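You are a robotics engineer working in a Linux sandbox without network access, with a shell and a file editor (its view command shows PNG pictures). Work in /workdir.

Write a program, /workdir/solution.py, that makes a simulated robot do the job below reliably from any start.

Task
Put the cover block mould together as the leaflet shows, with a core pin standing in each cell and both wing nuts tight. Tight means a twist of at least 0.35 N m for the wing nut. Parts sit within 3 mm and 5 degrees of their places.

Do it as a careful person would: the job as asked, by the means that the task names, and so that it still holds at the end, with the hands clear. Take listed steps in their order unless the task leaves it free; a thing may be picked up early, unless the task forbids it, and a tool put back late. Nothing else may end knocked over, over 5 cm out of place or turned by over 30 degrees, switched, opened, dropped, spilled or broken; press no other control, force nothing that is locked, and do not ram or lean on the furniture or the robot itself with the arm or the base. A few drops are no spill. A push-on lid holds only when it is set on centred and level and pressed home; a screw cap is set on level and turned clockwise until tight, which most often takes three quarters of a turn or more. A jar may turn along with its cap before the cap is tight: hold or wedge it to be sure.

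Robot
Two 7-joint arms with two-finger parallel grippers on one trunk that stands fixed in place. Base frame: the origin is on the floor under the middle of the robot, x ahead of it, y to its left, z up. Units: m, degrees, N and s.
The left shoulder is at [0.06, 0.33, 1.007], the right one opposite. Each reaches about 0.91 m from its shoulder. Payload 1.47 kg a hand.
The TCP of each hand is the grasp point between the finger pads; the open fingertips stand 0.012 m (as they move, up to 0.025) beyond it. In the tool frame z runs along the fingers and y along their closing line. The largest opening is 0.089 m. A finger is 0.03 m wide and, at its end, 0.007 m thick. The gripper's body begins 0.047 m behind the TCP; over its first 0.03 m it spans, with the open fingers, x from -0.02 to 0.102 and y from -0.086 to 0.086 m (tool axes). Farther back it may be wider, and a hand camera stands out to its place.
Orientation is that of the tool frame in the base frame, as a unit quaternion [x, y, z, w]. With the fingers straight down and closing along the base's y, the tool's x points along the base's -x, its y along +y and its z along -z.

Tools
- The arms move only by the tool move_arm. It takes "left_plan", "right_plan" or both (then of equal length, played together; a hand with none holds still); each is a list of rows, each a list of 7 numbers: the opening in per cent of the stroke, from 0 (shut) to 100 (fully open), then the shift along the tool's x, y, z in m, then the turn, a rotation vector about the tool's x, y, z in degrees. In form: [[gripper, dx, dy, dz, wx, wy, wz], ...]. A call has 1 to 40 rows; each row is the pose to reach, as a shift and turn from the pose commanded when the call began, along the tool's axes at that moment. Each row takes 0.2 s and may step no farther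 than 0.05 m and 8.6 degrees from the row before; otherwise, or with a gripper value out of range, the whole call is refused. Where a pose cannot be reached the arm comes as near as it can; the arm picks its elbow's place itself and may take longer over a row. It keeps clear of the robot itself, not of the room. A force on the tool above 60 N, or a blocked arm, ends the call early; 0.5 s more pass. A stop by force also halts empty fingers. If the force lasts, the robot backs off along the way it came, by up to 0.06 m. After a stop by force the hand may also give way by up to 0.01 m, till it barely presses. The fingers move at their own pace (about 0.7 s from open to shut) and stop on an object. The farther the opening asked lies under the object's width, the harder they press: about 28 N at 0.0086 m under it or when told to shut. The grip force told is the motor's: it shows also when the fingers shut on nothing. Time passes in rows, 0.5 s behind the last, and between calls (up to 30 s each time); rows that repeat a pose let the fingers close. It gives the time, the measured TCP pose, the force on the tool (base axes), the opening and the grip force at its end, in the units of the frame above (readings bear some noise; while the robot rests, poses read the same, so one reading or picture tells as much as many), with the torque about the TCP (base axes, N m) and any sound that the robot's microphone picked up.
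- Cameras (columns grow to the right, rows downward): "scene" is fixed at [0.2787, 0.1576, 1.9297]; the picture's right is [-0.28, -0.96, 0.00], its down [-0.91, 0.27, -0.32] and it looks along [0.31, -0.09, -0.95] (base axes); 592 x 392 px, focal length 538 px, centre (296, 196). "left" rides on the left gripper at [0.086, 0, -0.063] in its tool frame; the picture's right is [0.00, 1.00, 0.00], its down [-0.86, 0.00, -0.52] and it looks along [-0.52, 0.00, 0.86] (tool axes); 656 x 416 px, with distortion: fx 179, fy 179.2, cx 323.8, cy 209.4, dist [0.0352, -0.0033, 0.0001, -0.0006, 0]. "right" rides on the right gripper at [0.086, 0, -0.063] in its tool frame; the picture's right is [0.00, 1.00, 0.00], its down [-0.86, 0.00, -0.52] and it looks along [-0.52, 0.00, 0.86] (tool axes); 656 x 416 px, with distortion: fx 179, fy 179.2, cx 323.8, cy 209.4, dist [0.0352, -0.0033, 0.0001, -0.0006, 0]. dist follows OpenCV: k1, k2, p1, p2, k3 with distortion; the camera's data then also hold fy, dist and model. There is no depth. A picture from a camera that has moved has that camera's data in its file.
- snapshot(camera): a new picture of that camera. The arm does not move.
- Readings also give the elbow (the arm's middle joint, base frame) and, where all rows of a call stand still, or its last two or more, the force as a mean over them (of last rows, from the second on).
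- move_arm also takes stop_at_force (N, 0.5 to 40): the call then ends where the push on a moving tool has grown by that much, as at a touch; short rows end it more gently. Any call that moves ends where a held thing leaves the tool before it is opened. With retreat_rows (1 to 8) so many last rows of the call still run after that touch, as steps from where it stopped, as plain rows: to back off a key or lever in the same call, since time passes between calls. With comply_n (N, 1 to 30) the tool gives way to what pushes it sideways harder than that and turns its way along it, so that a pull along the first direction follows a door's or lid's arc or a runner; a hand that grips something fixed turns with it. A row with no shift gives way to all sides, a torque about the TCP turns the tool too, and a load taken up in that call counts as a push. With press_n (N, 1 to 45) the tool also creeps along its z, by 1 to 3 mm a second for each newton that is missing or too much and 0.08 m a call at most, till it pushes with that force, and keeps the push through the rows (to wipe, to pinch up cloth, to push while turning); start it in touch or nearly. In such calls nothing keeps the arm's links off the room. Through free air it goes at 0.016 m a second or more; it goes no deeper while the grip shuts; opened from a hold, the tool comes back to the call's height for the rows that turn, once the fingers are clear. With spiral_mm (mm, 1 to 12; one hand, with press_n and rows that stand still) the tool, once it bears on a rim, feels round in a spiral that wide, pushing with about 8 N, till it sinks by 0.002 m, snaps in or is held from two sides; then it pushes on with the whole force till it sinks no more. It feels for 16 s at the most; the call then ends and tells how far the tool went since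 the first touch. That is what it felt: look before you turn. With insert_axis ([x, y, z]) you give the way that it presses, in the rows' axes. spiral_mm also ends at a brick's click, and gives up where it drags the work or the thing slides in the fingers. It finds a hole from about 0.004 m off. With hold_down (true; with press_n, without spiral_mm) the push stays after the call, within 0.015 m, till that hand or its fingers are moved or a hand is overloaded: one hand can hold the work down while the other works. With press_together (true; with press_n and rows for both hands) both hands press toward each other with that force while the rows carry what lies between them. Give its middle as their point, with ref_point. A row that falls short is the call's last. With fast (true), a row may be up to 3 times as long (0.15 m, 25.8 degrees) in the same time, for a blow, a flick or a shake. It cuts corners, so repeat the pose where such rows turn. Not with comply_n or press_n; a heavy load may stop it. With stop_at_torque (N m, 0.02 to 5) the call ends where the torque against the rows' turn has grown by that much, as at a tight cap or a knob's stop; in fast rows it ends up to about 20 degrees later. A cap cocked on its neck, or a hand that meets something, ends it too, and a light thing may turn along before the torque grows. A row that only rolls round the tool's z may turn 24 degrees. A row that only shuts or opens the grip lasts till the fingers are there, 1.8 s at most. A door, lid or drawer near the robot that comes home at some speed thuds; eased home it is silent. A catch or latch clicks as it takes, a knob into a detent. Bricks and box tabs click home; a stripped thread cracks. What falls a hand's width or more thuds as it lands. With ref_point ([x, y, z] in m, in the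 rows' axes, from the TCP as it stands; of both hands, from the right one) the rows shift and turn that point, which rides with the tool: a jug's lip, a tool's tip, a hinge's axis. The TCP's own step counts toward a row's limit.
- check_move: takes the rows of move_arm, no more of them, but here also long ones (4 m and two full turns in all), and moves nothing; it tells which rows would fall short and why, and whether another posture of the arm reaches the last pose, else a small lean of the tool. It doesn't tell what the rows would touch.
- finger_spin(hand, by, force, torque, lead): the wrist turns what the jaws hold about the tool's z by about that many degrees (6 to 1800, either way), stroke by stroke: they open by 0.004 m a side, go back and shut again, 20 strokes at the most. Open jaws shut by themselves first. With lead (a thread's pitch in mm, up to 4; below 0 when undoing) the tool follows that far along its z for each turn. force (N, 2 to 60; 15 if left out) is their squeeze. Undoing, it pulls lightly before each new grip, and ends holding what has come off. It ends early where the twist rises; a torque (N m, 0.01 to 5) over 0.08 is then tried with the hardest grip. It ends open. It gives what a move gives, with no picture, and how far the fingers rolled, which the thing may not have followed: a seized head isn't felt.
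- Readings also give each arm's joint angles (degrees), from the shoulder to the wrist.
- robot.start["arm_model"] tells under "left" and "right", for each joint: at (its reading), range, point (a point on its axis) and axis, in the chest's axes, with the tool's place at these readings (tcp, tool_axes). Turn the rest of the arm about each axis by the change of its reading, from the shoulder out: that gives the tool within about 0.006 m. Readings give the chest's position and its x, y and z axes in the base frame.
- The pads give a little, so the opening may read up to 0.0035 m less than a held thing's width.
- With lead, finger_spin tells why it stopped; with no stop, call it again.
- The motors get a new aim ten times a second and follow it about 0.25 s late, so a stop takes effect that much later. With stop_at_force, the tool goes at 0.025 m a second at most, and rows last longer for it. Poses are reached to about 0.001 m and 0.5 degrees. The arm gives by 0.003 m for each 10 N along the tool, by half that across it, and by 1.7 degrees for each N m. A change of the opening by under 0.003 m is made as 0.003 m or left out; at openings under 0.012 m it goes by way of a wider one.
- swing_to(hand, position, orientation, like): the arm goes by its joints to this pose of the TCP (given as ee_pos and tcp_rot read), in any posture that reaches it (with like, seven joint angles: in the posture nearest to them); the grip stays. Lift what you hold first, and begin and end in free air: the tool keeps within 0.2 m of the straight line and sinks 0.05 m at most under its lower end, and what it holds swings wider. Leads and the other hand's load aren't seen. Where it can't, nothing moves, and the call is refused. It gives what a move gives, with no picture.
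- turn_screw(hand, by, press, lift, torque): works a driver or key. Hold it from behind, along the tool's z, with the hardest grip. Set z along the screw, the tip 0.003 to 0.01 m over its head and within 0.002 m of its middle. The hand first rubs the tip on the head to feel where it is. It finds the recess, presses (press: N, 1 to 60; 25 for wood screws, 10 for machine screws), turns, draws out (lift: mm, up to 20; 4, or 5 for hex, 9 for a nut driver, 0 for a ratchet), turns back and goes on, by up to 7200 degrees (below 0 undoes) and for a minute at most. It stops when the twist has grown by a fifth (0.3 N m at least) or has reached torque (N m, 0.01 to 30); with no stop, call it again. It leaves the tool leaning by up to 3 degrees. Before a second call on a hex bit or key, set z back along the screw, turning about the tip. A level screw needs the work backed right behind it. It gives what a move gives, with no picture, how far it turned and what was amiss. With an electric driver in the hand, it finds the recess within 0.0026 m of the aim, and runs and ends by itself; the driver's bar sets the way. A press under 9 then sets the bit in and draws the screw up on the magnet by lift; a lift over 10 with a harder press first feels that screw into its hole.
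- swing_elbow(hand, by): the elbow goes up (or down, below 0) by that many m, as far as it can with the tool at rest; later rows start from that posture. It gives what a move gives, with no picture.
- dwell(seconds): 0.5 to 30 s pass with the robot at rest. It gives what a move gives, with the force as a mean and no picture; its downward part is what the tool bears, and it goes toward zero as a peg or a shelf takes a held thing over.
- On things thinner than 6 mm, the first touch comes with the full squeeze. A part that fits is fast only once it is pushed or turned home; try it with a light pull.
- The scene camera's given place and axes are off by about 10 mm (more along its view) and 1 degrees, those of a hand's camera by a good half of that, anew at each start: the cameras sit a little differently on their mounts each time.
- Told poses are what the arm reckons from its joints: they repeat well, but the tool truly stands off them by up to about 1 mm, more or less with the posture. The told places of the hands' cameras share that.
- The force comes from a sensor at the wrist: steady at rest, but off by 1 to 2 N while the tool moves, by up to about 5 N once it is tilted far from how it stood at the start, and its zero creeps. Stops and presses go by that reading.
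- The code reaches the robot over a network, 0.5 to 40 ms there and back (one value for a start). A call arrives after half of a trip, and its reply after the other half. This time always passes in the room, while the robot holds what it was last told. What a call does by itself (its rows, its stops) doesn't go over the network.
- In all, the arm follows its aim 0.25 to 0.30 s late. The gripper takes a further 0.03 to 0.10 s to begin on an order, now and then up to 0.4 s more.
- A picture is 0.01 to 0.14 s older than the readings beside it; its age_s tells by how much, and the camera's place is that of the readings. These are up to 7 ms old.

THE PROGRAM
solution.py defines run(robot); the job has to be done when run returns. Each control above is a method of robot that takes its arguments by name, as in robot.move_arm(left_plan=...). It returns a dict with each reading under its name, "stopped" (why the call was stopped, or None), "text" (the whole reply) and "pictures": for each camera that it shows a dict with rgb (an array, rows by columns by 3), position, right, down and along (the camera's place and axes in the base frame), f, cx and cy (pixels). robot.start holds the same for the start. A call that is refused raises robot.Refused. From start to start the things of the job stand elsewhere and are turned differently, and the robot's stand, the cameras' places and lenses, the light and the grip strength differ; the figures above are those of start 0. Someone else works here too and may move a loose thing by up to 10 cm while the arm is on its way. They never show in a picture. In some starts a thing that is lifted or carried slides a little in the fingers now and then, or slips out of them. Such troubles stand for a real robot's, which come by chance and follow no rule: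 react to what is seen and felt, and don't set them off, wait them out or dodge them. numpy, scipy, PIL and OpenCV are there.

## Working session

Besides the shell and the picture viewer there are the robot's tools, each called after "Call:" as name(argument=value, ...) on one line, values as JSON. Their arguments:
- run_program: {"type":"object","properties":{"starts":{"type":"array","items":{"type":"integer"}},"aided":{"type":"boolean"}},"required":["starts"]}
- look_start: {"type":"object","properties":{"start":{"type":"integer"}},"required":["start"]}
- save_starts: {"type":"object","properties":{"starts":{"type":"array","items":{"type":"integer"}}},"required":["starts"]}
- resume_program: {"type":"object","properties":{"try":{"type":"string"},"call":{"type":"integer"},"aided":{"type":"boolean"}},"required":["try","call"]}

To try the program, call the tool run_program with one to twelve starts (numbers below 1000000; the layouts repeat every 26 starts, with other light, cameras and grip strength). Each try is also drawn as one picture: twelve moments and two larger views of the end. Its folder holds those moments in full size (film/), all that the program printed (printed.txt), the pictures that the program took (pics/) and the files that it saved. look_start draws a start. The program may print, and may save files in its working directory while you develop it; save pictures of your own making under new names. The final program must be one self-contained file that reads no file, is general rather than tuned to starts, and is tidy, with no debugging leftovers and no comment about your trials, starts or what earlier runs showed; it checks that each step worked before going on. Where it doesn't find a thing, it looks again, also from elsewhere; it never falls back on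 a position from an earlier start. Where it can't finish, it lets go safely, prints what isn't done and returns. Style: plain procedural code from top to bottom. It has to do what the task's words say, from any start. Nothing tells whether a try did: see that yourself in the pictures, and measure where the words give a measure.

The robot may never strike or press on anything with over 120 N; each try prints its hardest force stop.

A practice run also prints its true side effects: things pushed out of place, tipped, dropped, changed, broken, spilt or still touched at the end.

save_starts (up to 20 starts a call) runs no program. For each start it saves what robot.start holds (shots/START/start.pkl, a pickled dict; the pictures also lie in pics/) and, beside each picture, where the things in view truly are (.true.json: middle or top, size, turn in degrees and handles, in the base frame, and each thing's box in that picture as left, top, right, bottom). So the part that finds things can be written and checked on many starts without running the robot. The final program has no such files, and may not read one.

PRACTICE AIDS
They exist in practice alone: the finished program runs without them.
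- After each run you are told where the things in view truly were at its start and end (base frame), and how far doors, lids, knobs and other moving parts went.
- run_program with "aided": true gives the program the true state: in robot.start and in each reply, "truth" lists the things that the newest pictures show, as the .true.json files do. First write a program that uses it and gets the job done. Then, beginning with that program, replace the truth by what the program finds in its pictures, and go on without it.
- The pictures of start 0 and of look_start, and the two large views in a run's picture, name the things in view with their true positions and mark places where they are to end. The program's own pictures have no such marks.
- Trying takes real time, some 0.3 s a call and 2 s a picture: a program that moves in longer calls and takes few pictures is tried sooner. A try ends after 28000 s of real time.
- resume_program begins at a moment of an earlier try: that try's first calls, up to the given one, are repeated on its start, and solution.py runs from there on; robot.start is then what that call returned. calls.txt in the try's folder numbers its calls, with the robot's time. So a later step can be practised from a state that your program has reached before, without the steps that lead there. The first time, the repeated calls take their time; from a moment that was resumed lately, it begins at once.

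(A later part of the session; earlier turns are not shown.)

```bash
cd /workdir && cat src/p3_motion.py src/p4_survey.py
```

```text
# ---------------------------------------------------------------- moving

def call(control, hand, aim, arguments):
    """Moves a hand and keeps track of the part in it; returns why the move was stopped, or None."""
    world["reply"] = getattr(world["robot"], control)(**arguments)
    stopped, part = world["reply"]["stopped"], world["held"]
    world["aim"][hand] = tool_pose(hand) if stopped or "press_n" in arguments else aim
    if part:
        part["pose"] = tool_pose(part["hand"]) @ part["in hand"]
        gap = world["reply"][part["hand"] + "_finger_gap"]
        if gap < 0.002:
            world["held"] = None
            lose(part, "slipped out of the fingers")
        if not holds_width(part["hand"], part["width"]):
            part["width"] = gap
            raise RuntimeError(f"a {part['kind']} shifted in the fingers")
    return stopped


def forget(part):
    part["last seen"], part["pose"], part["place"] = part["pose"], None, None


def lose(part, why):
    forget(part)
    raise RuntimeError(f"a {part['kind']} {why}")


def holds_width(hand, width):
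    return abs(world["reply"][hand + "_finger_gap"] - width) < 0.003


def tool_pose(hand, reply=None):
    reply = reply or world["reply"]
    turn = Rotation.from_quat(reply[hand + "_tcp_rot"]).as_rotvec(degrees=True)
    return frame(reply[hand + "_ee_pos"] + world["offset"][hand], turn)


def tool_frame(position, heading, lean=(0, 0, 0)):
    """Fingers down with the camera toward the heading, then turned by the lean."""
    return frame(position, lean) @ frame(turn=(0, 0, heading)) @ frame(turn=(180, 0, 0))


def lean_of(pose):
    return np.degrees(np.arccos(np.clip(-pose[2, 2], -1, 1)))


def heading_and_lean(pose):
    lean = unit(np.cross(-UP, pose[:3, 2])) * angle_between(-UP, pose[:3, 2])
    return bearing((frame(turn=-lean) @ pose)[:3, 0]), lean


def stretch_and_roll(hand, pose):
    """The distance from shoulder to wrist, and about how far the last joint is turned."""
    out = (pose[:3, 3] - SHOULDER[hand]) @ pose[:3, :3]
    return np.hypot(np.hypot(*out[:2]) - WRIST_ASIDE, out[2] - WRIST_BEHIND), bearing(out)


def within_reach(hand, pose):
    stretch, roll = stretch_and_roll(hand, pose)
    return STRETCH_RANGE[0] < stretch < STRETCH_RANGE[1] and abs(roll) < ROLL_LIMIT


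def poses_between(hand, start, end, step=0.04):
    """A straight way that turns the hand round the side on which its last joint has room."""
    (heading, lean), (end_heading, end_lean) = heading_and_lean(start), heading_and_lean(end)
    turn = stretch_and_roll(hand, end)[1] - stretch_and_roll(hand, start)[1]
    turn += wrap(end_heading - heading - turn)
    if abs(turn) > 345:
        turn = wrap(turn)
    shift = end[:3, 3] - start[:3, 3]
    count = int(max(np.linalg.norm(shift) / step, (abs(turn) + np.linalg.norm(end_lean - lean)) / 8)) + 1
    return [tool_frame(start[:3, 3] + share * shift, heading + share * turn, lean + share * (end_lean - lean))
            for share in np.arange(1, count + 1) / count]


def follow(hand, poses, **options):
    opening = float(np.clip(100 * world["opening"][hand] / STROKE, 0, 100))
    for first in range(0, len(poses), 30):
        batch = poses[first:first + 30]
        steps = [inverse(world["aim"][hand]) @ pose for pose in batch]
        rows = [[opening, *step[:3, 3].tolist(), *turn_of(step).tolist()] for step in steps]
        stopped = call("move_arm", hand, batch[-1], {hand + "_plan": rows, **options})
        if stopped:
            return stopped
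    return None


def move_straight(hand, pose, step=0.015, **options):
    return follow(hand, poses_between(hand, world["aim"][hand], pose, step) + 2 * [pose], **options)


def viewpoint(hand, target, roll, height, outward=0, sideways=0):
    """A pose that has the target in clear sight; the hand leans outward as far as its reach demands."""
    out = unit((target - SHOULDER[hand]) * [1, 1, 0])
    for extra in range(0, 200, 5):
        lean = min(outward + extra, 30)
        pose = tool_frame((0, 0, 0), bearing(out) + roll, lean * np.cross(out, UP) + sideways * out)
        camera, sight = apply(pose, [CAMERA_AT, CLEAR_SIGHT])
        distance = (height + max(camera[2], 0)) / -sight[2]
        pose = moved(pose, target - distance * sight - camera - 0.003 * (outward + extra - lean) * out)
        if stretch_and_roll(hand, pose)[0] < STRETCH_RANGE[1] - 0.02:
            break
    return pose


def upright_posture(hand, pose):
    """About the joint angles that reach the pose with the elbow straight up."""
    roll = stretch_and_roll(hand, pose)[1]
    for _ in range(3):
        wrist = apply(pose @ frame(turn=roll * UP), (-WRIST_ASIDE, 0, -WRIST_BEHIND)) - SHOULDER[hand]
        stretch = np.linalg.norm(wrist)
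        at_shoulder, at_elbow = (np.degrees(np.arccos(np.clip((a * a + b * b - c * c) / (2 * a * b), -1, 1)))
                                 for a, b, c in ((UPPER_ARM, stretch, FOREARM), (UPPER_ARM, FOREARM, stretch)))
        lift, bend = angle_between(UP, wrist) - at_shoulder - ELBOW_OFFSET, ELBOW_STRAIGHT + 180 - at_elbow
        forearm = frame(turn=(0, 0, bearing(wrist))) @ frame(turn=(0, lift + bend, 0))
        roll = bearing(forearm[:3, 2] @ pose[:3, :3])
    fingers, mirror = pose[:3, 2] @ forearm[:3, :3], MIRROR[hand]
    return [float(angle) for angle in (-mirror * bearing(wrist), lift, 0, bend, -mirror * bearing(fingers),
                                       angle_between(UP, fingers), mirror * roll)]


def swing(hand, pose):
    position = (pose[:3, 3] - world["offset"][hand]).tolist()
    orientation = Rotation.from_matrix(pose[:3, :3]).as_quat().tolist()
    return call("swing_to", hand, pose, {"hand": hand, "position": position, "orientation": orientation,
                                         "like": upright_posture(hand, pose)})


def set_opening(hand, gap):
    world["opening"][hand] = min(gap, STROKE)
    follow(hand, [world["aim"][hand]])


def other_hand(hand):
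    return HANDS[1 - HANDS.index(hand)]


def toward_wall(point):
    """How far a point lies along the bench toward the wall at its right end."""
    return (point - world["bench"][:3, 3]) @ world["bench"][:3, 0]


def elbow_excess(hand, pose):
    """By how much the elbow comes too near the wall; as near as the shoulder is always safe."""
    turn, lift = upright_posture(hand, pose)[:2]
    upper_arm = frame(SHOULDER[hand], -MIRROR[hand] * turn * UP) @ frame(turn=(0, lift + ELBOW_OFFSET, 0))
    allowed = max(toward_wall(SHOULDER[hand]) + 0.02, BENCH[0] - 0.13)
    return max(toward_wall(apply(upper_arm, UPPER_ARM * UP)) - allowed, 0)


def parked(hand, roll=0):
    place = SHOULDER[hand] * [0, 1.09, 0] + [0.30, 0, 1.07]
    place += np.clip(toward_wall(place) - (BENCH[0] - 0.11), 0, 0.08) * np.array([1.6, 0.8, 0])
    return tool_frame(place, bearing(place - SHOULDER[hand]) + roll)


def obstacles(things, idle_hand):
    return things + [{"kind": "walls", "pose": world["bench"]}, {"kind": "hand", "pose": idle_hand}]


def room_on_way(hand, poses, enough):
    """The least distance of the hand, and of the part in it, from everything else."""
    part = world["held"]
    things = obstacles(things_but(part) + [{"kind": "bench", "pose": world["bench"]}], tool_pose(other_hand(hand)))
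    shape = hand_shape(round(1000 * world["reply"][hand + "_finger_gap"]))
    for pose in poses:
        enough = clearance(shape, pose, things, enough)
        if part:
            enough = clearance(world["shapes"][part["kind"]], pose @ part["in hand"], things, enough)
    return enough


def drawn_back(hand, pose, height, pull):
    """The pose lifted to at least a height and drawn toward the shoulder, farther if the reach demands."""
    inward = unit((SHOULDER[hand] - pose[:3, 3]) * [1, 1, 0])
    spare = (SHOULDER[hand] - pose[:3, 3]) @ inward - 0.3
    pose = moved(pose, max(height - pose[2, 3], 0) * UP + np.clip(spare, 0, pull) * inward)
    while stretch_and_roll(hand, pose)[0] > STRETCH_RANGE[1]:
        pose = moved(pose, 0.002 * inward)
    return pose


def clear_way(hand, end):
    """The legs of the lowest way to a pose that keeps clear of everything known; near its ends it may be tighter."""
    start = world["aim"][hand]
    ends = [(pose[:3, 3], room_on_way(hand, [pose], 0.025)) for pose in (start, end)]
    elbow_allowed = max(elbow_excess(hand, start), elbow_excess(hand, end)) + 0.002

    def is_clear(pose, wanted):
        needed = min(wanted, *(room + 0.1 * np.linalg.norm(pose[:3, 3] - point) for point, room in ends))
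        return elbow_excess(hand, pose) < elbow_allowed and room_on_way(hand, [pose], wanted) >= needed - 0.003

    low, high = sorted((start[2, 3], end[2, 3]))
    heights = [low] + [min(high + lift, world["bench"][2, 3] + 0.42) for lift in (0, 0.03, 0.06, 0.1, 0.16, 0.26)]
    for wanted in (0.025, 0.012):
        for pull, height in sorted(product((0, 0.05, 0.12, 0.22), heights), key=sum):
            corners = [start, drawn_back(hand, start, height, pull), drawn_back(hand, end, height, pull), end]
            legs = [poses_between(hand, a, b, 0.015) for a, b in zip(corners, corners[1:]) if not np.allclose(a, b)]
            if all(is_clear(pose, wanted) for leg in legs for pose in leg):
                return legs
    raise RuntimeError(f"the {hand} hand has no clear way")


def travel(hand, end):
    for leg in clear_way(hand, drawn_back(hand, end, 0, 0)):
        tilting = angle_between(leg[0][:3, 2], leg[-1][:3, 2])
        for stage in np.array_split(leg, int(max(len(leg) / 13, tilting / 25)) + 1):
            if swing(hand, stage[-1]):
                raise RuntimeError(f"the {hand} hand was stopped on its way")


def park(hand):
    """Draws a hand back to its shoulder, out of the other's way."""
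    if np.linalg.norm((tool_pose(hand) - parked(hand))[:3, 3]) > 0.02:
        rolls = (np.clip(stretch_and_roll(hand, tool_pose(hand))[1], -100, 100), 0, 90, -90)
        travel(hand, max((parked(hand, roll) for roll in rolls), key=lambda pose: room_on_way(hand, [pose], 0.03)))


def lower(hand, pose, force):
    """Goes slowly to a pose, or until a touch; returns how far above the pose the hand ended."""
    move_straight(hand, pose, 0.004, stop_at_force=force)
    return tool_pose(hand)[2, 3] - pose[2, 3]


def rise(hand, height):
    move_straight(hand, drawn_back(hand, raised(world["aim"][hand], height), 0, 0))


def withdraw(hand):
    move_straight(hand, drawn_back(hand, backed(world["aim"][hand], HOVER), 0, 0))

# ---------------------------------------------------------------- finding the things

def look_at(hand, target, roll, height, outward=0, sideways=0):
    """A list with a view of the target, from higher up if need be; empty if the hand cannot get there.

    Roll and sideways lean are given for the left hand and mirrored for the right one.
    """
    park(other_hand(hand))
    if world["opening"][hand] < STROKE:
        set_opening(hand, STROKE)
    for extra in (0, 0.05, 0.1, 0.15):
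        pose = viewpoint(hand, target, MIRROR[hand] * roll, height + extra, outward, MIRROR[hand] * sideways)
        if within_reach(hand, pose) and not elbow_excess(hand, pose) and room_on_way(hand, [pose], 0.03) >= 0.03:
            try:
                travel(hand, pose)
            except (RuntimeError, world["robot"].Refused):
                continue
            return [look(hand)]
    return []


def look_over_bench(hand, turn=0):
    """Views of the half of the bench on the hand's side."""
    spots = ((0.14, 0.10, 120), (0.10, -0.18, 100), (0.38, -0.15, 80), (0.28, 0, 140), (0.38, 0.12, 100))
    return [view for x, y, roll in spots
            for view in look_at(hand, apply(world["plate"]["pose"], (-MIRROR[hand] * x, y, 0)), roll - turn, 0.22)]


def look_closely(pose):
    """Views of a spot on the bench from three sides."""
    target = np.append(pose[:2, 3], world["plate"]["pose"][2, 3])
    hand = min(HANDS, key=lambda hand: np.linalg.norm(target - SHOULDER[hand]))
    return [view for roll in (130, 20, -100) for view in look_at(hand, target, roll, 0.16)]


def find_plate(views):
    """Places the plate roughly, from views that are not calibrated yet."""
    forget_calibration()
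    levels = [frame((0, 0, z)) for z in (-0.005, 0.015, 0.035)]
    for score, pose in islice(search("slab", views, world["bench"], BENCH + 0.15, levels, [], cell=0.008), 1):
        if score > 0.25:
            set_plate(pose if pose[1, 0] < 0 else moved(pose, turn=180 * UP))
    return world["plate"]["pose"] is not None


def survey():
    """Calibrates the hand cameras on the plate, and returns their views of the whole bench."""
    start = world["robot"].start
    first_views = [make_view(picture, name, start) for name, picture in start["pictures"].items()]
    angles = ((-135, 0.20, 0, 0), (-90, 0.14, 25, 0), (-35, 0.14, 5, -20),
              (20, 0.15, 20, 0), (80, 0.12, 0, 0), (135, 0.16, 10, 15))
    find_plate(first_views)
    for attempt in range(3):
        for hand in HANDS:
            park(hand)
        first_views.append(look("scene"))
        if not find_plate(first_views):
            for hand in HANDS:
                first_views += look_at(hand, SHOULDER[hand] * [0, 0.4, 0] + [0.6, 0, 0.75], 130 - 60 * attempt, 0.3)
            continue
        plate_views, bench_views = [], []
        for hand in HANDS:
            plate_views += [view for angle in angles for view in look_at(hand, world["plate"]["pose"][:3, 3], *angle)]
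            bench_views += look_over_bench(hand)
        calibrate("slab", [plate_outline(view) for view in plate_views], (40, 30, 20, 12, 8, 5, 3))
        calibrate("plate", plate_views, (5, 4, 3, 3, 3, 2, 2, 2, 1.5))
        support = calibrate("plate", plate_views + bench_views, (2, 2, 1.5))
        log("calibrated", support, world["scale"], world["plate"]["pose"])  # dev
        if support > 0.7 - 0.08 * attempt:
            return plate_views + bench_views
        first_views += plate_views
    raise RuntimeError("the base plate was not found")


def parts_of(kind):
    return [thing for thing in world["things"] if thing["kind"] == kind]


def level_on_bench(position, heading):
    return frame([*position[:2], world["bench"][2, 3]], heading * UP)


def resting(kind, turn):
    """The pose of a part that is turned like this and touches the ground under the origin."""
    shape, pose = world["shapes"][kind], frame(turn=turn)
    return moved(pose, -np.append(apply(pose, shape["middle"])[:2], apply(pose, shape["corners"])[:, 2].min()))


def rests_of(kind):
    """The ways in which a part may rest on the bench: as it was laid out, then fallen over."""
    racked = [frame(mm((0, 0, RACK_FLOOR)))] if kind in ("divider", "pin") else []
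    standing = [] if kind == "pin" else [np.eye(4)]
    return racked + standing + [resting(kind, turn) for turn in FALLEN[kind]]


def take_stock(kind, views, centre, extent, rests):
    """Gives the parts of a kind whose place is unknown the places that the views show."""
    lost = [part for part in parts_of(kind) if part["pose"] is None]
    for part, found in zip(lost, detect(kind, views, centre, extent, rests, things_but()) if lost else []):
        part["pose"] = found["pose"]
        log("   found", kind, part["pose"])  # dev


def find_dividers(views):
    for pair in detect("divider pair", views, world["bench"], 0.92 * BENCH, [np.eye(4)], things_but())[:1]:
        world["things"].append({"kind": "divider rack", "pose": pair["pose"]})
        for divider, x in zip(parts_of("divider"), (-RACK_SLOT_X, RACK_SLOT_X)):
            divider["pose"] = pair["pose"] @ frame(mm((x, 0, RACK_FLOOR)))
            log("   found", "divider", divider["pose"])  # dev


def add_pin_rack():
    feet = np.array([pin["pose"][:3, 3] for pin in parts_of("pin") if pin["pose"] is not None])
    if len(feet) == len(PLACES["pin"]):
        row = np.linalg.svd(feet - feet.mean(axis=0))[2][0]
        world["things"].append({"kind": "pin rack", "pose": level_on_bench(feet.mean(axis=0), bearing(row))})


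def find_things(views):
    world["things"] += detect_leaflet(views)
    world["things"] += [{"kind": kind, "pose": None, "last seen": None, "place": None}
                        for kind, places in PLACES.items() for _ in places]
    for kind in ("block", "side", "nut", "pin"):
        take_stock(kind, views, world["bench"], 0.92 * BENCH, rests_of(kind)[:1])
    add_pin_rack()
    find_dividers(views)
    world["things"] += detect("cube", views, world["bench"], 0.92 * BENCH, [np.eye(4)], things_but())[:3]


def find_again(part):
    """Looks for a part where it was last seen, then all over the bench, then closely at what is most like it."""
    kind = part["kind"]

    def look_near(pose):
        if part["pose"] is None:
            take_stock(kind, look_closely(pose), level_on_bench(pose[:3, 3], 0), (0.24, 0.24), rests_of(kind))

    if part["last seen"] is not None:
        look_near(part["last seen"])
    for turn in (0, 200):
        if part["pose"] is None:
            views = [view for hand in HANDS for view in look_over_bench(hand, turn)]
            take_stock(kind, views, world["bench"], 0.95 * BENCH, rests_of(kind))
            likely = [pose for _, pose in search(kind, views, world["bench"], 0.95 * BENCH, rests_of(kind), things_but())]
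            for pose in likely[:2]:
                look_near(pose)
    if part["pose"] is None:
        raise RuntimeError(f"a {kind} was not found")
```

```bash
cd /workdir && cat src/p5_plan.py src/p6_job.py
```

```text
# ---------------------------------------------------------------- choosing hand and grip

def lowest_point(grasp, gap):
    """How high the hand's lowest corner is over the bench."""
    return apply(grasp, hand_shape(round(1000 * gap))["corners"])[:, 2].min() - world["bench"][2, 3]


def off_the_bench(grasp, width, point, beyond):
    """The grasp with the pads slid up until they clear the bench, or None if they then miss the point held."""
    too_low = max(min((point[2] - world["bench"][2, 3]) / 4, 0.003) - lowest_point(grasp, width), 0)
    aside = np.clip(2 * too_low * grasp[2, 0], -0.011, 0.011)
    back = max(too_low - aside * grasp[2, 0], 0) / -grasp[2, 2]
    return grasp @ frame((aside, 0, -back)) if back < beyond + 0.001 else None


def grips(part):
    """Yields the ways to take a part, each with the tool's pose on the bench and in the part's frame.

    A grip may be askew: the closing pads then turn the part square to them, about the point held.
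    """
    for number, (across, width, point, beyond) in enumerate(HOLDS[part["kind"]]):
        if abs((part["pose"] @ frame(turn=across))[2, 1]) > 0.6:
            continue
        self_squaring = part["kind"] in ("side", "block", "nut") and width != WING_SPAN
        skews = [(0, 0, 0)] + self_squaring * [(0, 0, -20), (0, 0, 20), (-10, 0, 0), (10, 0, 0)]
        for flip, pitch, skew in product((0, 180), np.arange(-180, 180, 7.5), skews):
            square = tool_frame(mm(point), flip, across)
            pitched = frame(turn=(0, pitch, 0)) @ frame((0, 0, mm(beyond) - fingertip(mm(width))))
            ideal = part["pose"] @ square @ frame(turn=skew) @ pitched
            if lean_of(ideal) > LEAN_LIMIT:
                continue
            squared = ideal @ inverse(square @ pitched)
            grasp = off_the_bench(ideal, mm(width), apply(part["pose"], mm(point)), mm(beyond))
            for slack in () if grasp is None else (0.010, 0.005):
                yield {"grasp": grasp, "squared": squared, "on part": inverse(squared) @ grasp, "width": mm(width),
                       "gap": min(mm(width) + 2 * slack + 0.0007 * np.abs(skew).max(), STROKE),
                       "straight": number == 0 and pitch == 0,
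                       "cost": 50 * any(skew) + 1500 * np.linalg.norm(grasp - ideal)
                       + 25 * (number > 0 and part["kind"] != "pin")}


def strain(hand, pose, height):
    """What it costs to lean, roll and stretch for a pose; infinite if the way down to it is out of reach."""
    above = raised(pose, height)
    if lean_of(pose) > LEAN_LIMIT or not (within_reach(hand, pose) and within_reach(hand, above)):
        return np.inf
    stretch, roll = stretch_and_roll(hand, above)
    return lean_of(pose) + abs(roll) / 30 + 20 * stretch + 800 * max(stretch - 0.63, 0)


def awkwardness(hand, pose, gap, others):
    """What it costs to bring the hand to a pose with a cramped wrist or close by other things."""
    swivel, bend, roll = upright_posture(hand, pose)[4:]
    if abs(swivel) > 110 or abs(roll) > 168 or lowest_point(pose, gap) < 0 or elbow_excess(hand, pose):
        return np.inf
    room, things = 0.009, obstacles(others, parked(other_hand(hand)))
    for on_the_way in (pose, backed(pose, 0.02), backed(pose, 0.04), backed(pose, 0.06), raised(pose, 0.03)):
        room = clearance(hand_shape(round(1000 * gap)), on_the_way, things, room)
        if room < 0.0025:
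            return np.inf
    return 8000 * (0.009 - room) + 4 * max(20 - bend, 0)


def plan_move(part, ways, targets, height, others):
    """The cheapest of the ways to carry the part to one of the target poses, or None."""
    options = [(way["cost"] + strain(way["hand"], target @ way["on part"], height), way, target)
               for way in ways if way.get("taking") != np.inf for target in targets]
    best, least = None, np.inf
    for cost, way, target in sorted(options, key=lambda option: option[0]):
        if cost >= least:
            break
        if "taking" not in way:
            way["taking"] = awkwardness(way["hand"], way["grasp"], way["gap"], others + [part])
        cost += way["taking"]
        if cost < least:
            cost += awkwardness(way["hand"], target @ way["on part"], release_gap(way["width"]), others)
        if cost < least:
            best, least = dict(way, target=target, cost=cost), cost
    return best


def release_gap(width):
    return width + 0.012


def ways_to_take(part, others):
    """The grips that a hand can reach, each with that hand."""
    shape = world["shapes"][part["kind"]]
    room = clearance(shape, part["pose"], others, 0.003) - 0.001
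    ways = [dict(grip, hand=hand, cost=grip["cost"] + strain(hand, grip["grasp"], HOVER))
            for grip in grips(part) for hand in HANDS]
    return [way for way in ways if way["cost"] < np.inf and clearance(shape, way["squared"], others, 0.003) > room]


def place_pose(place):
    return world["plate"]["pose"] @ frame(mm(place[:3]), place[3] * UP)


def plan_fitting(part, place, others):
    """A move straight to the part's place in the mould. A nut has to be held by its wing tips, from above."""
    kind = part["kind"]
    ways = [way for way in ways_to_take(part, others) if kind != "nut" or way["straight"]]
    targets = [place_pose(place) @ frame(turn=turn * UP) for turn in range(0, 360, 30 if kind == "nut" else SYMMETRY[kind])]
    return plan_move(part, ways, targets, mm(ENTRY[kind]) + 0.015, others)


def free_spots(near, others, spacing):
    """Spots on the bench that have room round them, by their distance from the near points and from a shoulder."""
    spots = apply(world["bench"], grid(BENCH - 0.15, spacing)).reshape(-1, 3)
    for thing in others:
        spots = spots[distance_to(world["shapes"][thing["kind"]], apply(inverse(thing["pose"]), spots)) > 0.055]
    stretch = np.array([np.linalg.norm((spots - SHOULDER[hand])[:, :2], axis=1) for hand in HANDS]).min(axis=0)
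    detour = sum(np.linalg.norm(spots - point, axis=1) for point in near)
    return spots[np.argsort(detour + 3 * np.maximum(np.abs(stretch - 0.52) - 0.06, 0))]


def moves_to_spot(part, ways, turn, spot, others):
    """The moves that set the part down on a spot in this turn, one for each heading that works, cheapest first."""
    kind = part["kind"]
    rests = [resting(kind, turn)] + (kind != "side" and turn != UPRIGHT) * [resting(kind, turn) @ frame(turn=180 * UP)]
    moves = []
    for rest in rests:
        suited = [way for way in ways if lean_of(rest @ way["on part"]) < LEAN_LIMIT
                  and lowest_point(frame(spot) @ rest @ way["on part"], way["width"]) > 0]
        for heading in range(0, 360, 30):
            target = frame(spot, heading * UP) @ rest
            if clearance(world["shapes"][kind], target, others, 0.05) > 0.04:
                move = plan_move(part, suited, [target], HOVER, others)
                moves += [dict(move, ground=frame(spot, heading * UP))] if move else []
    return sorted(moves, key=lambda move: move["cost"])


def stages_of(kind):
    """The turns in which a part can be set down, each with the one that it ends in; the most useful come first."""
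    return [(UPRIGHT, UPRIGHT)] + SETTLES.get(kind, []) + [(turn, turn) for turn in FALLEN[kind]]


def plan_stopover(part, place, others, stages, spots):
    """A move to a spot on the bench from which the part can be fitted, or brought to an earlier one of the stages."""
    ways = ways_to_take(part, others)
    for number, (turn, settled) in enumerate(stages):
        tries = ((spot, move) for spot in spots[:80:1 if turn == UPRIGHT else 5]
                 for move in moves_to_spot(part, ways, turn, spot, others)[:2 if settled == UPRIGHT else 12])
        for spot, move in islice(tries, 36):
            then = dict(part, pose=move["ground"] @ resting(part["kind"], settled))
            fitting = plan_fitting(then, place, others)
            if fitting and fitting["cost"] < (90 if settled == UPRIGHT else np.inf):
                return dict(move, stays=turn == settled)
            if settled != UPRIGHT and plan_stopover(then, place, others, stages[:number], [spot]):
                return dict(move, stays=turn == settled)
    return None


def plan_next(part, place):
    """The next move of a part: straight to its place, unless that is awkward and a stopover is possible."""
    others, goal = things_but(part), place_pose(place)[:3, 3]
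    fitting = plan_fitting(part, place, others)
    if fitting and (fitting["cost"] < 130 or part["kind"] == "pin"):
        return fitting
    fitter = min(HANDS, key=lambda hand: np.linalg.norm(goal - SHOULDER[hand]))
    spots = free_spots([part["pose"][:3, 3], goal], others, 0.04)
    spots = spots[np.linalg.norm((spots - SHOULDER[fitter])[:, :2], axis=1) < 0.66]
    return plan_stopover(part, place, others, stages_of(part["kind"]), spots) or fitting

# ---------------------------------------------------------------- handling the parts

def take(part, move):
    """Looks whether the part is still where it was, grips it and lifts it."""
    hand, planned = move["hand"], part["pose"]
    park(other_hand(hand))
    set_opening(hand, move["gap"])
    travel(hand, backed(move["grasp"], HOVER))
    seen = recognise(part, [planned], [look(hand)], (0.003, 0.003, 0), (0, 0, 4))
    if seen is None:
        lose(part, "is no longer where it was")
    if part["kind"] == "pin" and planned[2, 2] > 0.9:
        seen[:3, :3] = planned[:3, :3]
    part["pose"] = seen
    grasp = seen @ inverse(planned) @ move["grasp"]
    move_straight(hand, backed(grasp, HOVER - 0.01))
    if lower(hand, grasp, 8) > 0.004:
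        withdraw(hand)
        lose(part, "could not be reached")
    set_opening(hand, 0)
    if not holds_width(hand, move["width"]):
        set_opening(hand, move["gap"])
        withdraw(hand)
        lose(part, "was not gripped")
    miss = apply(inverse(tool_pose(hand)), grasp[:3, 3]) * [1, 0, 1]
    part.update({"hand": hand, "width": move["width"], "in hand": frame(miss) @ inverse(move["on part"])})
    world["held"] = part
    rise(hand, HOVER)


def check_grip(part, view):
    """Measures how the part sits between the pads, in which it may have slid."""
    tool = tool_pose(part["hand"])
    down = tool[2, 1] * tool[:3, 1] - UP
    guesses = [moved(part["pose"], slide * down) for slide in np.arange(0, 0.027, 0.003)]
    seen = recognise(part, guesses, [view], (0.003, 0.0003, 0.003), (0.3, 4, 0.3), tool[:3, :3])
    if seen is not None:
        log("   in hand change", np.round((inverse(tool) @ seen - part["in hand"])[:3, 3] * 1000, 1), turn_of(inverse(tool) @ seen @ inverse(part["in hand"])).round(1))  # dev
        part["pose"], part["in hand"] = seen, inverse(tool) @ seen


def carrying(part, pose, height=0.0):
    """The tool's pose that has the held part at a height over a pose."""
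    return raised(pose, height) @ inverse(part["in hand"])


def release(part):
    world["held"] = None
    set_opening(part["hand"], release_gap(part["width"]))


def set_down(part, pose):
    hand = part["hand"]
    travel(hand, carrying(part, pose, 0.05))
    check_grip(part, look(hand))
    move_straight(hand, carrying(part, pose, 0.035))
    lower(hand, carrying(part, pose, -0.004), 5)
    release(part)
    part["pose"] = pose
    withdraw(hand)


def aim(part, target):
    """Brings the held part over its place; returns that place as the hand's own camera sees it from there."""
    hand, plate, entry = part["hand"], world["plate"], mm(ENTRY[part["kind"]])
    move_straight(hand, carrying(part, target, entry + 0.015))
    view = look(hand)
    check_grip(part, view)
    seen, support = fit_pose("plate", plate["pose"], [view], things_but(plate), (0.001, 0.001, 0), (0, 0, 0.3), reaches=(3, 2))
    log("   plate", support, np.round((seen @ inverse(plate["pose"]) @ target - target)[:3, 3] * 1000, 1), turn_of(seen @ inverse(plate["pose"])).round(2))  # dev
    target = seen @ inverse(plate["pose"]) @ target
    move_straight(hand, carrying(part, target, entry + 0.006))
    return target


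def leanings(pose):
    """A pin's pose in its hole, upright and then tipped in every direction."""
    return [pose] + [moved(pose, turn=turn) for tilt in (8, 4) for turn in ring(0, 0, 0, tilt, tilt + 2)]


def let_pin_stand(pin, target):
    """Lets go of a pin gently. It has play in its hole; if it tips, it is gripped and set upright again."""
    hand, foot = pin["hand"], target[:3, 3]
    target = raised(target, (pin["pose"] - target)[2, 3])
    centred = carrying(pin, target)
    for regrips_left in range(5, -1, -1):
        move_straight(hand, carrying(pin, target, PIN_DROP))
        world["held"] = None
        set_opening(hand, pin["width"] + 0.001)
        release(pin)
        seen = recognise(pin, leanings(target), [look(hand)], (0.001, 0.001, 0.001), (2, 2, 0))
        if seen is None or angle_between(seen[:3, 2], UP) < 2.5 or not regrips_left:
            return
        along_pads = turn_of(seen @ inverse(target)) @ centred[:3, 1] * centred[:3, 1]
        move_straight(hand, frame(foot, along_pads / 2) @ frame(-foot) @ centred)
        set_opening(hand, 0)
        guesses = [moved(target, turn=along_pads)] + leanings(target)
        seen = recognise(pin, guesses, [look(hand)], (0.001, 0.001, 0.001), (2, 2, 0))
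        pin["in hand"] = inverse(tool_pose(hand)) @ (guesses[0] if seen is None else seen)
        world["held"] = pin


def insert(part, target):
    """Lowers the held part into its place, feeling for the way in where it meets a rim."""
    hand, entry = part["hand"], mm(ENTRY[part["kind"]])
    travel(hand, carrying(part, target, world["plate"]["pose"][2, 3] + OVER_MOULD - target[2, 3]))
    for _ in range(4):
        seen = aim(part, target)
        home = carrying(part, seen, -0.003)
        short = lower(hand, home, 10)
        log("   short", round(short * 1000 - 3, 1))  # dev
        if short > 0.0065:
            short = lower(hand, home, 16)
            log("   short again", round(short * 1000 - 3, 1))  # dev
        if short > 0.0065:
            follow(hand, [world["aim"][hand]] * 3, press_n=10, spiral_mm=4, insert_axis=(-UP @ home[:3, :3]).tolist())
            short = lower(hand, raised(tool_pose(hand), home[2, 3] - tool_pose(hand)[2, 3]), 8)
            log("   short after spiral", round(short * 1000 - 3, 1))  # dev
        if short < max(0.0065, entry / 2):
            if part["kind"] == "pin":
                let_pin_stand(part, seen)
            else:
                release(part)
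            part["pose"] = target
            withdraw(hand)
            return
        rise(hand, entry + 0.018 - short)
    raise RuntimeError(f"a {part['kind']} did not go in")


def twist(hand, axis, angle, step, lead=0.0, **options):
    """Turns the hand clockwise about an upright axis, and lets it sink by lead for each full turn."""
    count = int(np.ceil(abs(angle) / step))
    start = frame(-axis) @ world["aim"][hand]
    return follow(hand, [frame(axis - lead * turn / 360 * UP, -turn * UP) @ start
                         for turn in angle * np.arange(1, count + 1) / count], **options)


def start_thread(nut, stud, heading):
    """Sets the held nut on the stud and gives it a half turn, until a light pull shows that it has caught."""
    hand, entry = nut["hand"], mm(ENTRY["nut"])
    target = frame(stud, bearing((tool_frame(stud, heading) @ nut["in hand"])[:3, 0]) * UP)
    for _ in range(4):
        travel(hand, carrying(nut, target, entry + 0.03))
        seen = aim(nut, target)
        short = lower(hand, carrying(nut, seen, entry - 0.008), 5)
        log("   nut short", round(short * 1000 - 8, 1))  # dev
        if twist(hand, seen[:3, 3], 179, 8, mm(THREAD_PITCH) + 0.001, stop_at_torque=0.25):
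            twist(hand, seen[:3, 3], -((heading - heading_and_lean(tool_pose(hand))[0]) % 360), 8, mm(THREAD_PITCH))
        elif move_straight(hand, raised(world["aim"][hand], 0.005), 0.001, stop_at_force=4):
            return seen[:3, 3]
        rise(hand, 0.02)
    raise RuntimeError("a nut did not catch on its stud")


def half_turn(hand, axis, snug):
    """Turns the nut on by a half turn, in small steps once it is snug; returns the twist that it then takes."""
    end, twists = heading_and_lean(world["aim"][hand])[0] - 179, [0.0, 0.0, 0.0]
    if snug or twist(hand, axis, 179, 12, mm(THREAD_PITCH), stop_at_torque=SNUG_TWIST):
        while wrap(heading_and_lean(world["aim"][hand])[0] - end) > 1 and np.median(twists[-3:]) < TIGHT_TWIST:
            twist(hand, axis, 3, 3)
            twists.append(world["reply"][hand + "_moment"][2])
        log("   twists", np.round(twists[3:], 2))  # dev
    return np.median(twists[-3:])


def screw_on(nut, place):
    """Starts the held nut and turns it tight. That is done by its hub, where the pads' edges drive the wings."""
    hand, stud = nut["hand"], place_pose(place)[:3, 3]
    heading = bearing(stud - SHOULDER[hand]) + 45
    axis = start_thread(nut, stud, heading + 90)
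    release(nut)
    torque = 0.0
    for stroke in range(24):
        height = mm(4 + max(9 - stroke * THREAD_PITCH / 2, 0)) + fingertip(mm(HUB_WIDTH))
        twist(hand, axis, -min((heading - heading_and_lean(world["aim"][hand])[0]) % 360, 179), 22.5)
        move_straight(hand, tool_frame(axis + height * UP, heading))
        set_opening(hand, 0)
        on_stud = holds_width(hand, mm(HUB_WIDTH))
        if on_stud:
            torque = half_turn(hand, axis, torque > SNUG_TWIST)
        release(nut)
        nut["pose"] = frame(stud, (heading_and_lean(tool_pose(hand))[0] + 20) * UP)
        if not on_stud or torque >= TIGHT_TWIST:
            break
    log("   strokes", stroke + 2)  # dev
    rise(hand, HOVER)
    if torque < TIGHT_TWIST:
        lose(nut, "did not come tight")


def sits_in_place(part, views):
    seen = recognise(part, part["pose"], views, (0.002, 0.002, 0.002), (2, 2, 0 if part["kind"] == "pin" else 2))
    if seen is None:
        return False
    off = inverse(part["pose"]) @ seen
    log("   sits", (off[:3, 3] * 1000).round(1), turn_of(off).round(1))  # dev
    return np.linalg.norm(off[:3, 3]) < 0.003 and np.linalg.norm(turn_of(off)) < 5


def recover():
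    """Gets the hands up and free after a setback; what they still hold is laid on a free spot."""
    for hand in HANDS:
        if tool_pose(hand)[2, 3] < world["bench"][2, 3] + 0.13:
            rise(hand, HOVER)
        part = world["held"]
        if part and part["hand"] == hand:
            spots = free_spots(world["shapes"][part["kind"]], [part["pose"][:3, 3]], things_but(part))
            poses = (pose for poses in spots for pose in poses if strain(hand, carrying(part, pose), HOVER) < np.inf)
            for pose in islice(poses, 1):
                set_down(part, pose)


def work_on(kind, places):
    """Fits one loose part of a kind, or else moves it to where it can be fitted from."""
    loose = [part for part in parts_of(kind) if part["place"] is None]
    for part in loose:
        if part["pose"] is None:
            find_again(part)
    distances = [[np.sum((place_pose(place) - part["pose"])[:3, 3] ** 2) for part in loose] for place in places]
    part, place = loose[linear_sum_assignment(distances)[1][0]], places[0]
    move = plan_fitting(part, place, things_but(part))
    stopover = None if move and move["cost"] < 130 else plan_stopover(part, place, things_but(part))
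    log("PLAN", kind, place, *[m and (m["hand"], round(m["cost"]), round(m["grip"]["gap"], 3), heading_and_lean(m["grip"]["grasp"])[1].round(), m["target"][:3, 3].round(3)) for m in (move, stopover)])  # dev
    if stopover:
        take(part, stopover["hand"], stopover["grip"])
        set_down(part, stopover["target"])
        return
    if not move:
        lose(part, "lies where it cannot be gripped")
    take(part, move["hand"], move["grip"])
    if kind == "nut":
        screw_on(part, place)
    else:
        insert(part, move["target"])
    log("SITS", sits_in_place(part, [look(move["hand"])]))  # dev
    part["place"] = place


def open_places(kind):
    return [place for place in PLACES[kind] if place not in [part["place"] for part in parts_of(kind)]]


def attempt(action, *arguments):
    """Runs an action and tells whether it went through."""
    try:
        action(*arguments)
        return True
    except (RuntimeError, world["robot"].Refused) as setback:
        print("Setback:", setback)
        return False


def fit_all(kind):
    for _ in range(3 * len(PLACES[kind])):
        if not attempt(work_on, kind, open_places(kind)):
            attempt(recover)
        if not open_places(kind):
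            return
    raise RuntimeError(f"the {kind}s could not all be fitted")


def assemble():
    find_things(survey())
    for kind in PLACES:
        fit_all(kind)


def run(robot):
    plate = {"kind": "plate", "pose": None}
    world.update(robot=robot, reply=robot.start, held=None, plate=plate, things=[plate])
    forget_calibration()
    world.update(opening=dict.fromkeys(HANDS, STROKE), aim={hand: tool_pose(hand) for hand in HANDS})
    attempt(assemble)
    for hand in HANDS:
        attempt(park, hand)
    undone = [f"{len(open_places(kind))} x {kind}" for kind in PLACES if open_places(kind)]
    print("Not fitted: " + ", ".join(undone) if undone else "The mould is put together.")
```

```bash
cd /workdir && cat dev/hook.py dev/ed.py dev/off.py dev/lg.sh dev/tr.py dev/exp.py; ls runs | tail -30; ls tmp | head -80; nproc
```

```text
# ================= DEV HOOK
import pickle as _pk, builtins as _b, time as _t, traceback as _tb
_SH=[]
def log(*a):
    a=[f"<{x[0,3]:.4f} {x[1,3]:.4f} {x[2,3]:.4f} y{bearing(x[:3,0]):.1f} t{angle_between(x[:3,2],UP):.1f}>" if isinstance(x,np.ndarray) and x.shape==(4,4) else round(float(x),3) if isinstance(x,(float,np.floating)) else x for x in a]
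    with open('log.txt','a') as f: f.write(' '.join(str(np.round(x,4)) if isinstance(x,(np.ndarray,float)) else str(x) for x in a)+'\n')
def print(*a):
    log('PRINT',*a); _b.print(*a)
class _Spy:
    def __init__(s,r): s.r=r; s.start=r.start; s.Refused=r.Refused; s.last=r.start; s.n=0
    def __getattr__(s,name):
        def f(**kw):
            import sys
            fr=sys._getframe(1); st=[]
            while fr and fr.f_code.co_name!='run': st.append(fr.f_code.co_name); fr=fr.f_back
            tag='/'.join(x for x in st[::-1] if x not in('call','follow','look','move_straight','<listcomp>','fit_all','swing','look_at','attempt','assemble'))
            try: r=getattr(s.r,name)(**kw)
            except Exception as e:
                log('REFUSED',tag,name,e); raise
            s.n+=1
            if name=='snapshot':
                c=kw['camera']; v=dict(r['pictures'][c]); v.update(tag=tag,hand=c,truth=r.get('truth'),n=s.n,reply={k:x for k,x in s.last.items() if k.startswith(('left','right'))})
                v['world']=_pk.dumps({k:x for k,x in world.items() if k in('scale','mount','offset','things','table','held')},2) if not any('views' in t for t in world.get('things',[])) else None
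                v['png']=cv2.imencode('.png',v.pop('rgb'))[1].tobytes(); _SH.append(v)
                log(f'#{s.n} snap {len(_SH)-1} {c} {tag}')
            elif 'time_s' in r:
                h=kw.get('hand') or ('left' if 'left_plan' in kw else 'right'); e=''
                if name=='move_arm':
                    rows=kw[h+'_plan']; want=world['aim'][h]@frame(rows[-1][1:4],rows[-1][4:]); got=tool_pose(h,r)
                    e=f"n{len(rows)} g{rows[-1][0]*.887:.0f} err{np.round((got-want)[:3,3]*1000,1)} {np.linalg.norm(turn_of(got@inverse(want))):.1f}d sr{stretch_and_roll(h,got)[0]:.3f},{stretch_and_roll(h,got)[1]:.0f}"
                if name=='swing_to':
                    got=tool_pose(h,r); want=frame(kw['position'],Rotation.from_quat(kw['orientation']).as_rotvec(degrees=True))
                    e=f"SW err{np.round((got-want)[:3,3]*1000,1)} {np.linalg.norm(turn_of(got@inverse(want))):.1f}d sr{stretch_and_roll(h,got)[0]:.3f},{stretch_and_roll(h,got)[1]:.0f} dj{np.abs(np.subtract(kw['like'],r[h+'_joint angles'])).max():.0f}"
                ex=[l for l in r['text'].split('\n') if l.strip() and not l.startswith(('left','right','chest','time_s','stopped','truth'))]
                if ex: e+=' TEXT '+' | '.join(ex)[:400]
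                o={k:x for k,x in kw.items() if not k.endswith('plan') and k not in('hand','position','orientation','like')}
                log(f"#{s.n} t{r['time_s']:.0f} {tag} {h[0]} {r[h+'_ee_pos']} {e} {o or ''} F{r[h+'_force']} M{r[h+'_moment']} gap{r[h+'_finger_gap']*1000:.1f}/{r[h+'_gripper_force']} j{np.round(r[h+'_joint angles']).astype(int).tolist()}"+(f" STOP {r['stopped'][11:100]}" if r['stopped'] else ''))
                s.last=r
            r=dict(r); r.pop('truth',None)
            return r
        return f
_run=run
def run(robot):
    t=_t.process_time()
    try: _run(_Spy(robot))
    except Exception:
        log(_tb.format_exc()); raise
    finally:
        log('cpu',_t.process_time()-t); _pk.dump(_SH,open('shots.pkl','wb'))
def sub(p,a,b,new):
    import glob; p=glob.glob(f'/workdir/src/p{p}_*.py')[0]
    s=open(p).read(); i=s.index(a); j=s.index(b,i+1) if b else len(s)
    open(p,'w').write(s[:i]+new+s[j:])
def rep(p,a,b):
    import glob; p=glob.glob(f'/workdir/src/p{p}_*.py')[0] if isinstance(p,int) else p
    s=open(p).read(); assert s.count(a)==1,(a,s.count(a)); open(p,'w').write(s.replace(a,b))
def fn(name,new):
    "replace (or with new='' delete) a top-level function"
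    import glob,re
    for p in glob.glob('/workdir/src/p*.py'):
        s=open(p).read(); m=re.search(r'^def '+name+r'\(.*?(?=\n\n\n|\Z)',s,re.S|re.M)
        if m:
            tail=s[m.end():]
            if not new.strip(): open(p,'w').write((s[:m.start()]+tail.lstrip('\n')).rstrip('\n')+'\n'); return
            open(p,'w').write(s[:m.start()]+new.strip('\n')+(tail or '\n')); return
    raise KeyError(name)
import sys,glob,pickle,time; sys.path.insert(0,'/workdir/dev')
from load import *
for f in sorted(glob.glob('/workdir/src/p*.py')): exec(compile(open(f).read(),f,'exec'))
np.set_printoptions(suppress=True,linewidth=200,precision=4)
def reset():
    world.clear(); world.update(mount={h:np.eye(4) for h in HANDS+("scene",)},offset={h:np.zeros(3) for h in HANDS+("scene",)},things=[],scale=1.0,opening={h:STROKE for h in HANDS}); build_shapes()
def views_of(V):
    out=[]
    for v in V:
        w=make_view(v,v['hand'],v['reply']); w['rgb']=v['rgb']; w['truth']=v.get('truth'); w['tag']=v['tag']; out.append(w)
    return out
NAMES={'mould side':'side','divider plate':'divider','end block':'block','core pin':'pin','wing nut':'nut','leaflet':'leaflet','concrete cover block':'cube'}
def truth_things(V):
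    T=list({(t['name'],tuple(t['centre'])):t for v in V for t in v['truth']}.values())
    return [dict(kind=NAMES[t['name']],pose=frame(t['centre'][:2]+[t['foot_top_z'][0]],(0,0,t['yaw'])),size=t['size']) for t in T if t['name'] in NAMES]
def overlay(view,things,k=2,grip=True):
    im=cv2.resize(view['rgb'][:,:,::-1],None,fx=k,fy=k,interpolation=cv2.INTER_CUBIC)
    for t in things:
        if t['pose'] is None: continue
        sh=world['shapes'][t['kind']]; P=apply(t['pose'],sh['edges'][:,0]); eye=camera_pose(view)[:3,3]
        ok=~hidden(sh['edges'][:,0],apply(inverse(t['pose']),eye),sh['planes'])
        for x,y in (pixels_of(view,P[ok])+.5)*k-.5:
            if 0<=x<im.shape[1]-1 and 0<=y<im.shape[0]-1: im[int(round(y)),int(round(x))]=(0,255,255)
    if grip and view['gripper']:
        for s in gripper_solids(view.get('gap',STROKE)):
            cv2.polylines(im,[cv2.convexHull(np.clip(pixels_of(view,apply(view['tool'],s))*k,-3000,3000).astype(np.int32))],True,(255,0,255))
    return im[::-1,::-1].copy() if view['hand']!='scene' else im
def log(*a):
    if VERB: print(*[f"<{x[0,3]:.4f} {x[1,3]:.4f} {x[2,3]:.4f} y{bearing(x[:3,0]):.1f} t{angle_between(x[:3,2],UP):.1f}>" if isinstance(x,np.ndarray) and x.shape==(4,4) else round(float(x),3) if isinstance(x,(float,np.floating)) else x for x in a])
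VERB=True
def restore(V,i):
    reset(); world.update(pickle.loads(V[i]['world'])); build_shapes()
    world['plate']=world['things'][0]; set_plate(world['plate']['pose']); world['reply']=dict(V[i]['reply'],stopped=None); world['robot']=Fake(); world['aim']={h:tool_pose(h) for h in HANDS}
class Fake:
    class Refused(Exception): pass
    def put(s,h,p,gap=None):
        r=dict(world['reply']); r[h+'_ee_pos']=p[:3,3].tolist(); r[h+'_tcp_rot']=Rotation.from_matrix(p[:3,:3]).as_quat().tolist()
        if gap is not None: r[h+'_finger_gap']=gap
        return r
    def swing_to(s,hand,position,orientation,like):
        p=frame(position,Rotation.from_quat(orientation).as_rotvec(degrees=True)); log('  swing',hand,p,np.round(stretch_and_roll(hand,p),3)); return s.put(hand,p)
    def move_arm(s,**kw):
        h='left' if 'left_plan' in kw else 'right'; row=kw[h+'_plan'][-1]
        return s.put(h,tool_pose(h)@frame(row[1:4],row[4:]),row[0]*STROKE/100 if row[0] else s.width)
#!/bin/bash
# lg.sh run [width] : non-call lines, one line per PLAN
grep -E "^[^#]|TEXT|snap.*(take|aim|set_down|work_on$|closely)" /workdir/runs/$1/log.txt | grep -v "^   found" | sed -E 's/^#[0-9]+ snap ([0-9]+) .*/[\1]/; s/recognise [a-z]+ /r /; s/<[^>]*>//; s/np.float64|array//g; s/in hand change/ih/; s/ +/ /g; s/\[ /[/g; s/\. ?\]/]/g; s/^#([0-9]+) .*TEXT(.{60}).*/#\1\2/; s/(\.[0-9]{2})[0-9] /\1 /g; s/0\./\./g' | tr '\n' ' ' | sed 's/PLAN/\nPLAN/g; s/PRINT/\n  PRINT/g; s/  */ /g' | cut -c1-${2:-420}; echo
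import sys; sys.path.insert(0,'/workdir/dev')
from load import *
V=load(sys.argv[1]); last=None
seen=set()
for i,v in enumerate(V):
    for t in v['truth'] or []:
        k=(t['name'],tuple(t['centre']),t['yaw'],t.get('tilt'))
        if sys.argv[2] in t['name'] and k not in seen: seen.add(k); print(i,'#%d'%v['n'],v['tag'][-20:],*k)
# exp.py run snapidx expfile : builds solution.py that restores the world of that snapshot and runs experiment()
import sys,glob,pickle; sys.path.insert(0,'/workdir/dev')
from load import *
V=load(sys.argv[1]); v=V[int(sys.argv[2])]
src=''.join(open(f).read() for f in sorted(glob.glob('/workdir/src/p*.py')))
src+='\n'+open(sys.argv[3]).read()+f'''
def run(robot):
    import pickle
    world.update(offset=dict.fromkeys(HANDS+("scene",),np.zeros(3))); world.update(pickle.loads({v['world']!r})); build_shapes()
    world['plate']=world['things'][0]; set_plate(world['plate']['pose'])
    world.update(robot=robot,reply=robot.start)
    world.update(opening={{h:0 if world['held'] and world['held']['hand']==h else robot.start[h+'_finger_gap'] for h in HANDS}},aim={{h:tool_pose(h) for h in HANDS}})
    experiment()
'''+open('/workdir/dev/hook.py').read()
open('/workdir/solution.py','w').write(src); print('resume at call',v['n'],v['tag'])
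013_start11
013_start12
013_start2
013_start3
013_start4
013_start5
013_start6
013_start7
013_start8
013_start9
014_start25
015_start0
015_start1
016_start0
016_start2
016_start3
016_start4
016_start5
016_start6
017_start10
017_start11
017_start12
017_start13
017_start6
017_start7
017_start8
017_start9
021_start10
022_start10
023_start10
PL.pkl
a.png
b.png
c.png
cal.pkl
cal2.pkl
col.pkl
colours.pkl
e.py
e1.py
e2.py
e3.py
e4.py
m0.png
m1.png
mont.py
o0
o0.png
o0.txt
o1
o1.png
o1.txt
s0.png
src_before_recovery
t1.py
t10.py
t11.py
t12.py
t2.py
t20.py
t21.py
t22.py
t23.py
t24.py
t25.py
t26.py
t27.py
t3.py
t4.py
t5.py
t6.py
t7.py
t8.py
t9.py
truth.txt
x1.py
2
```

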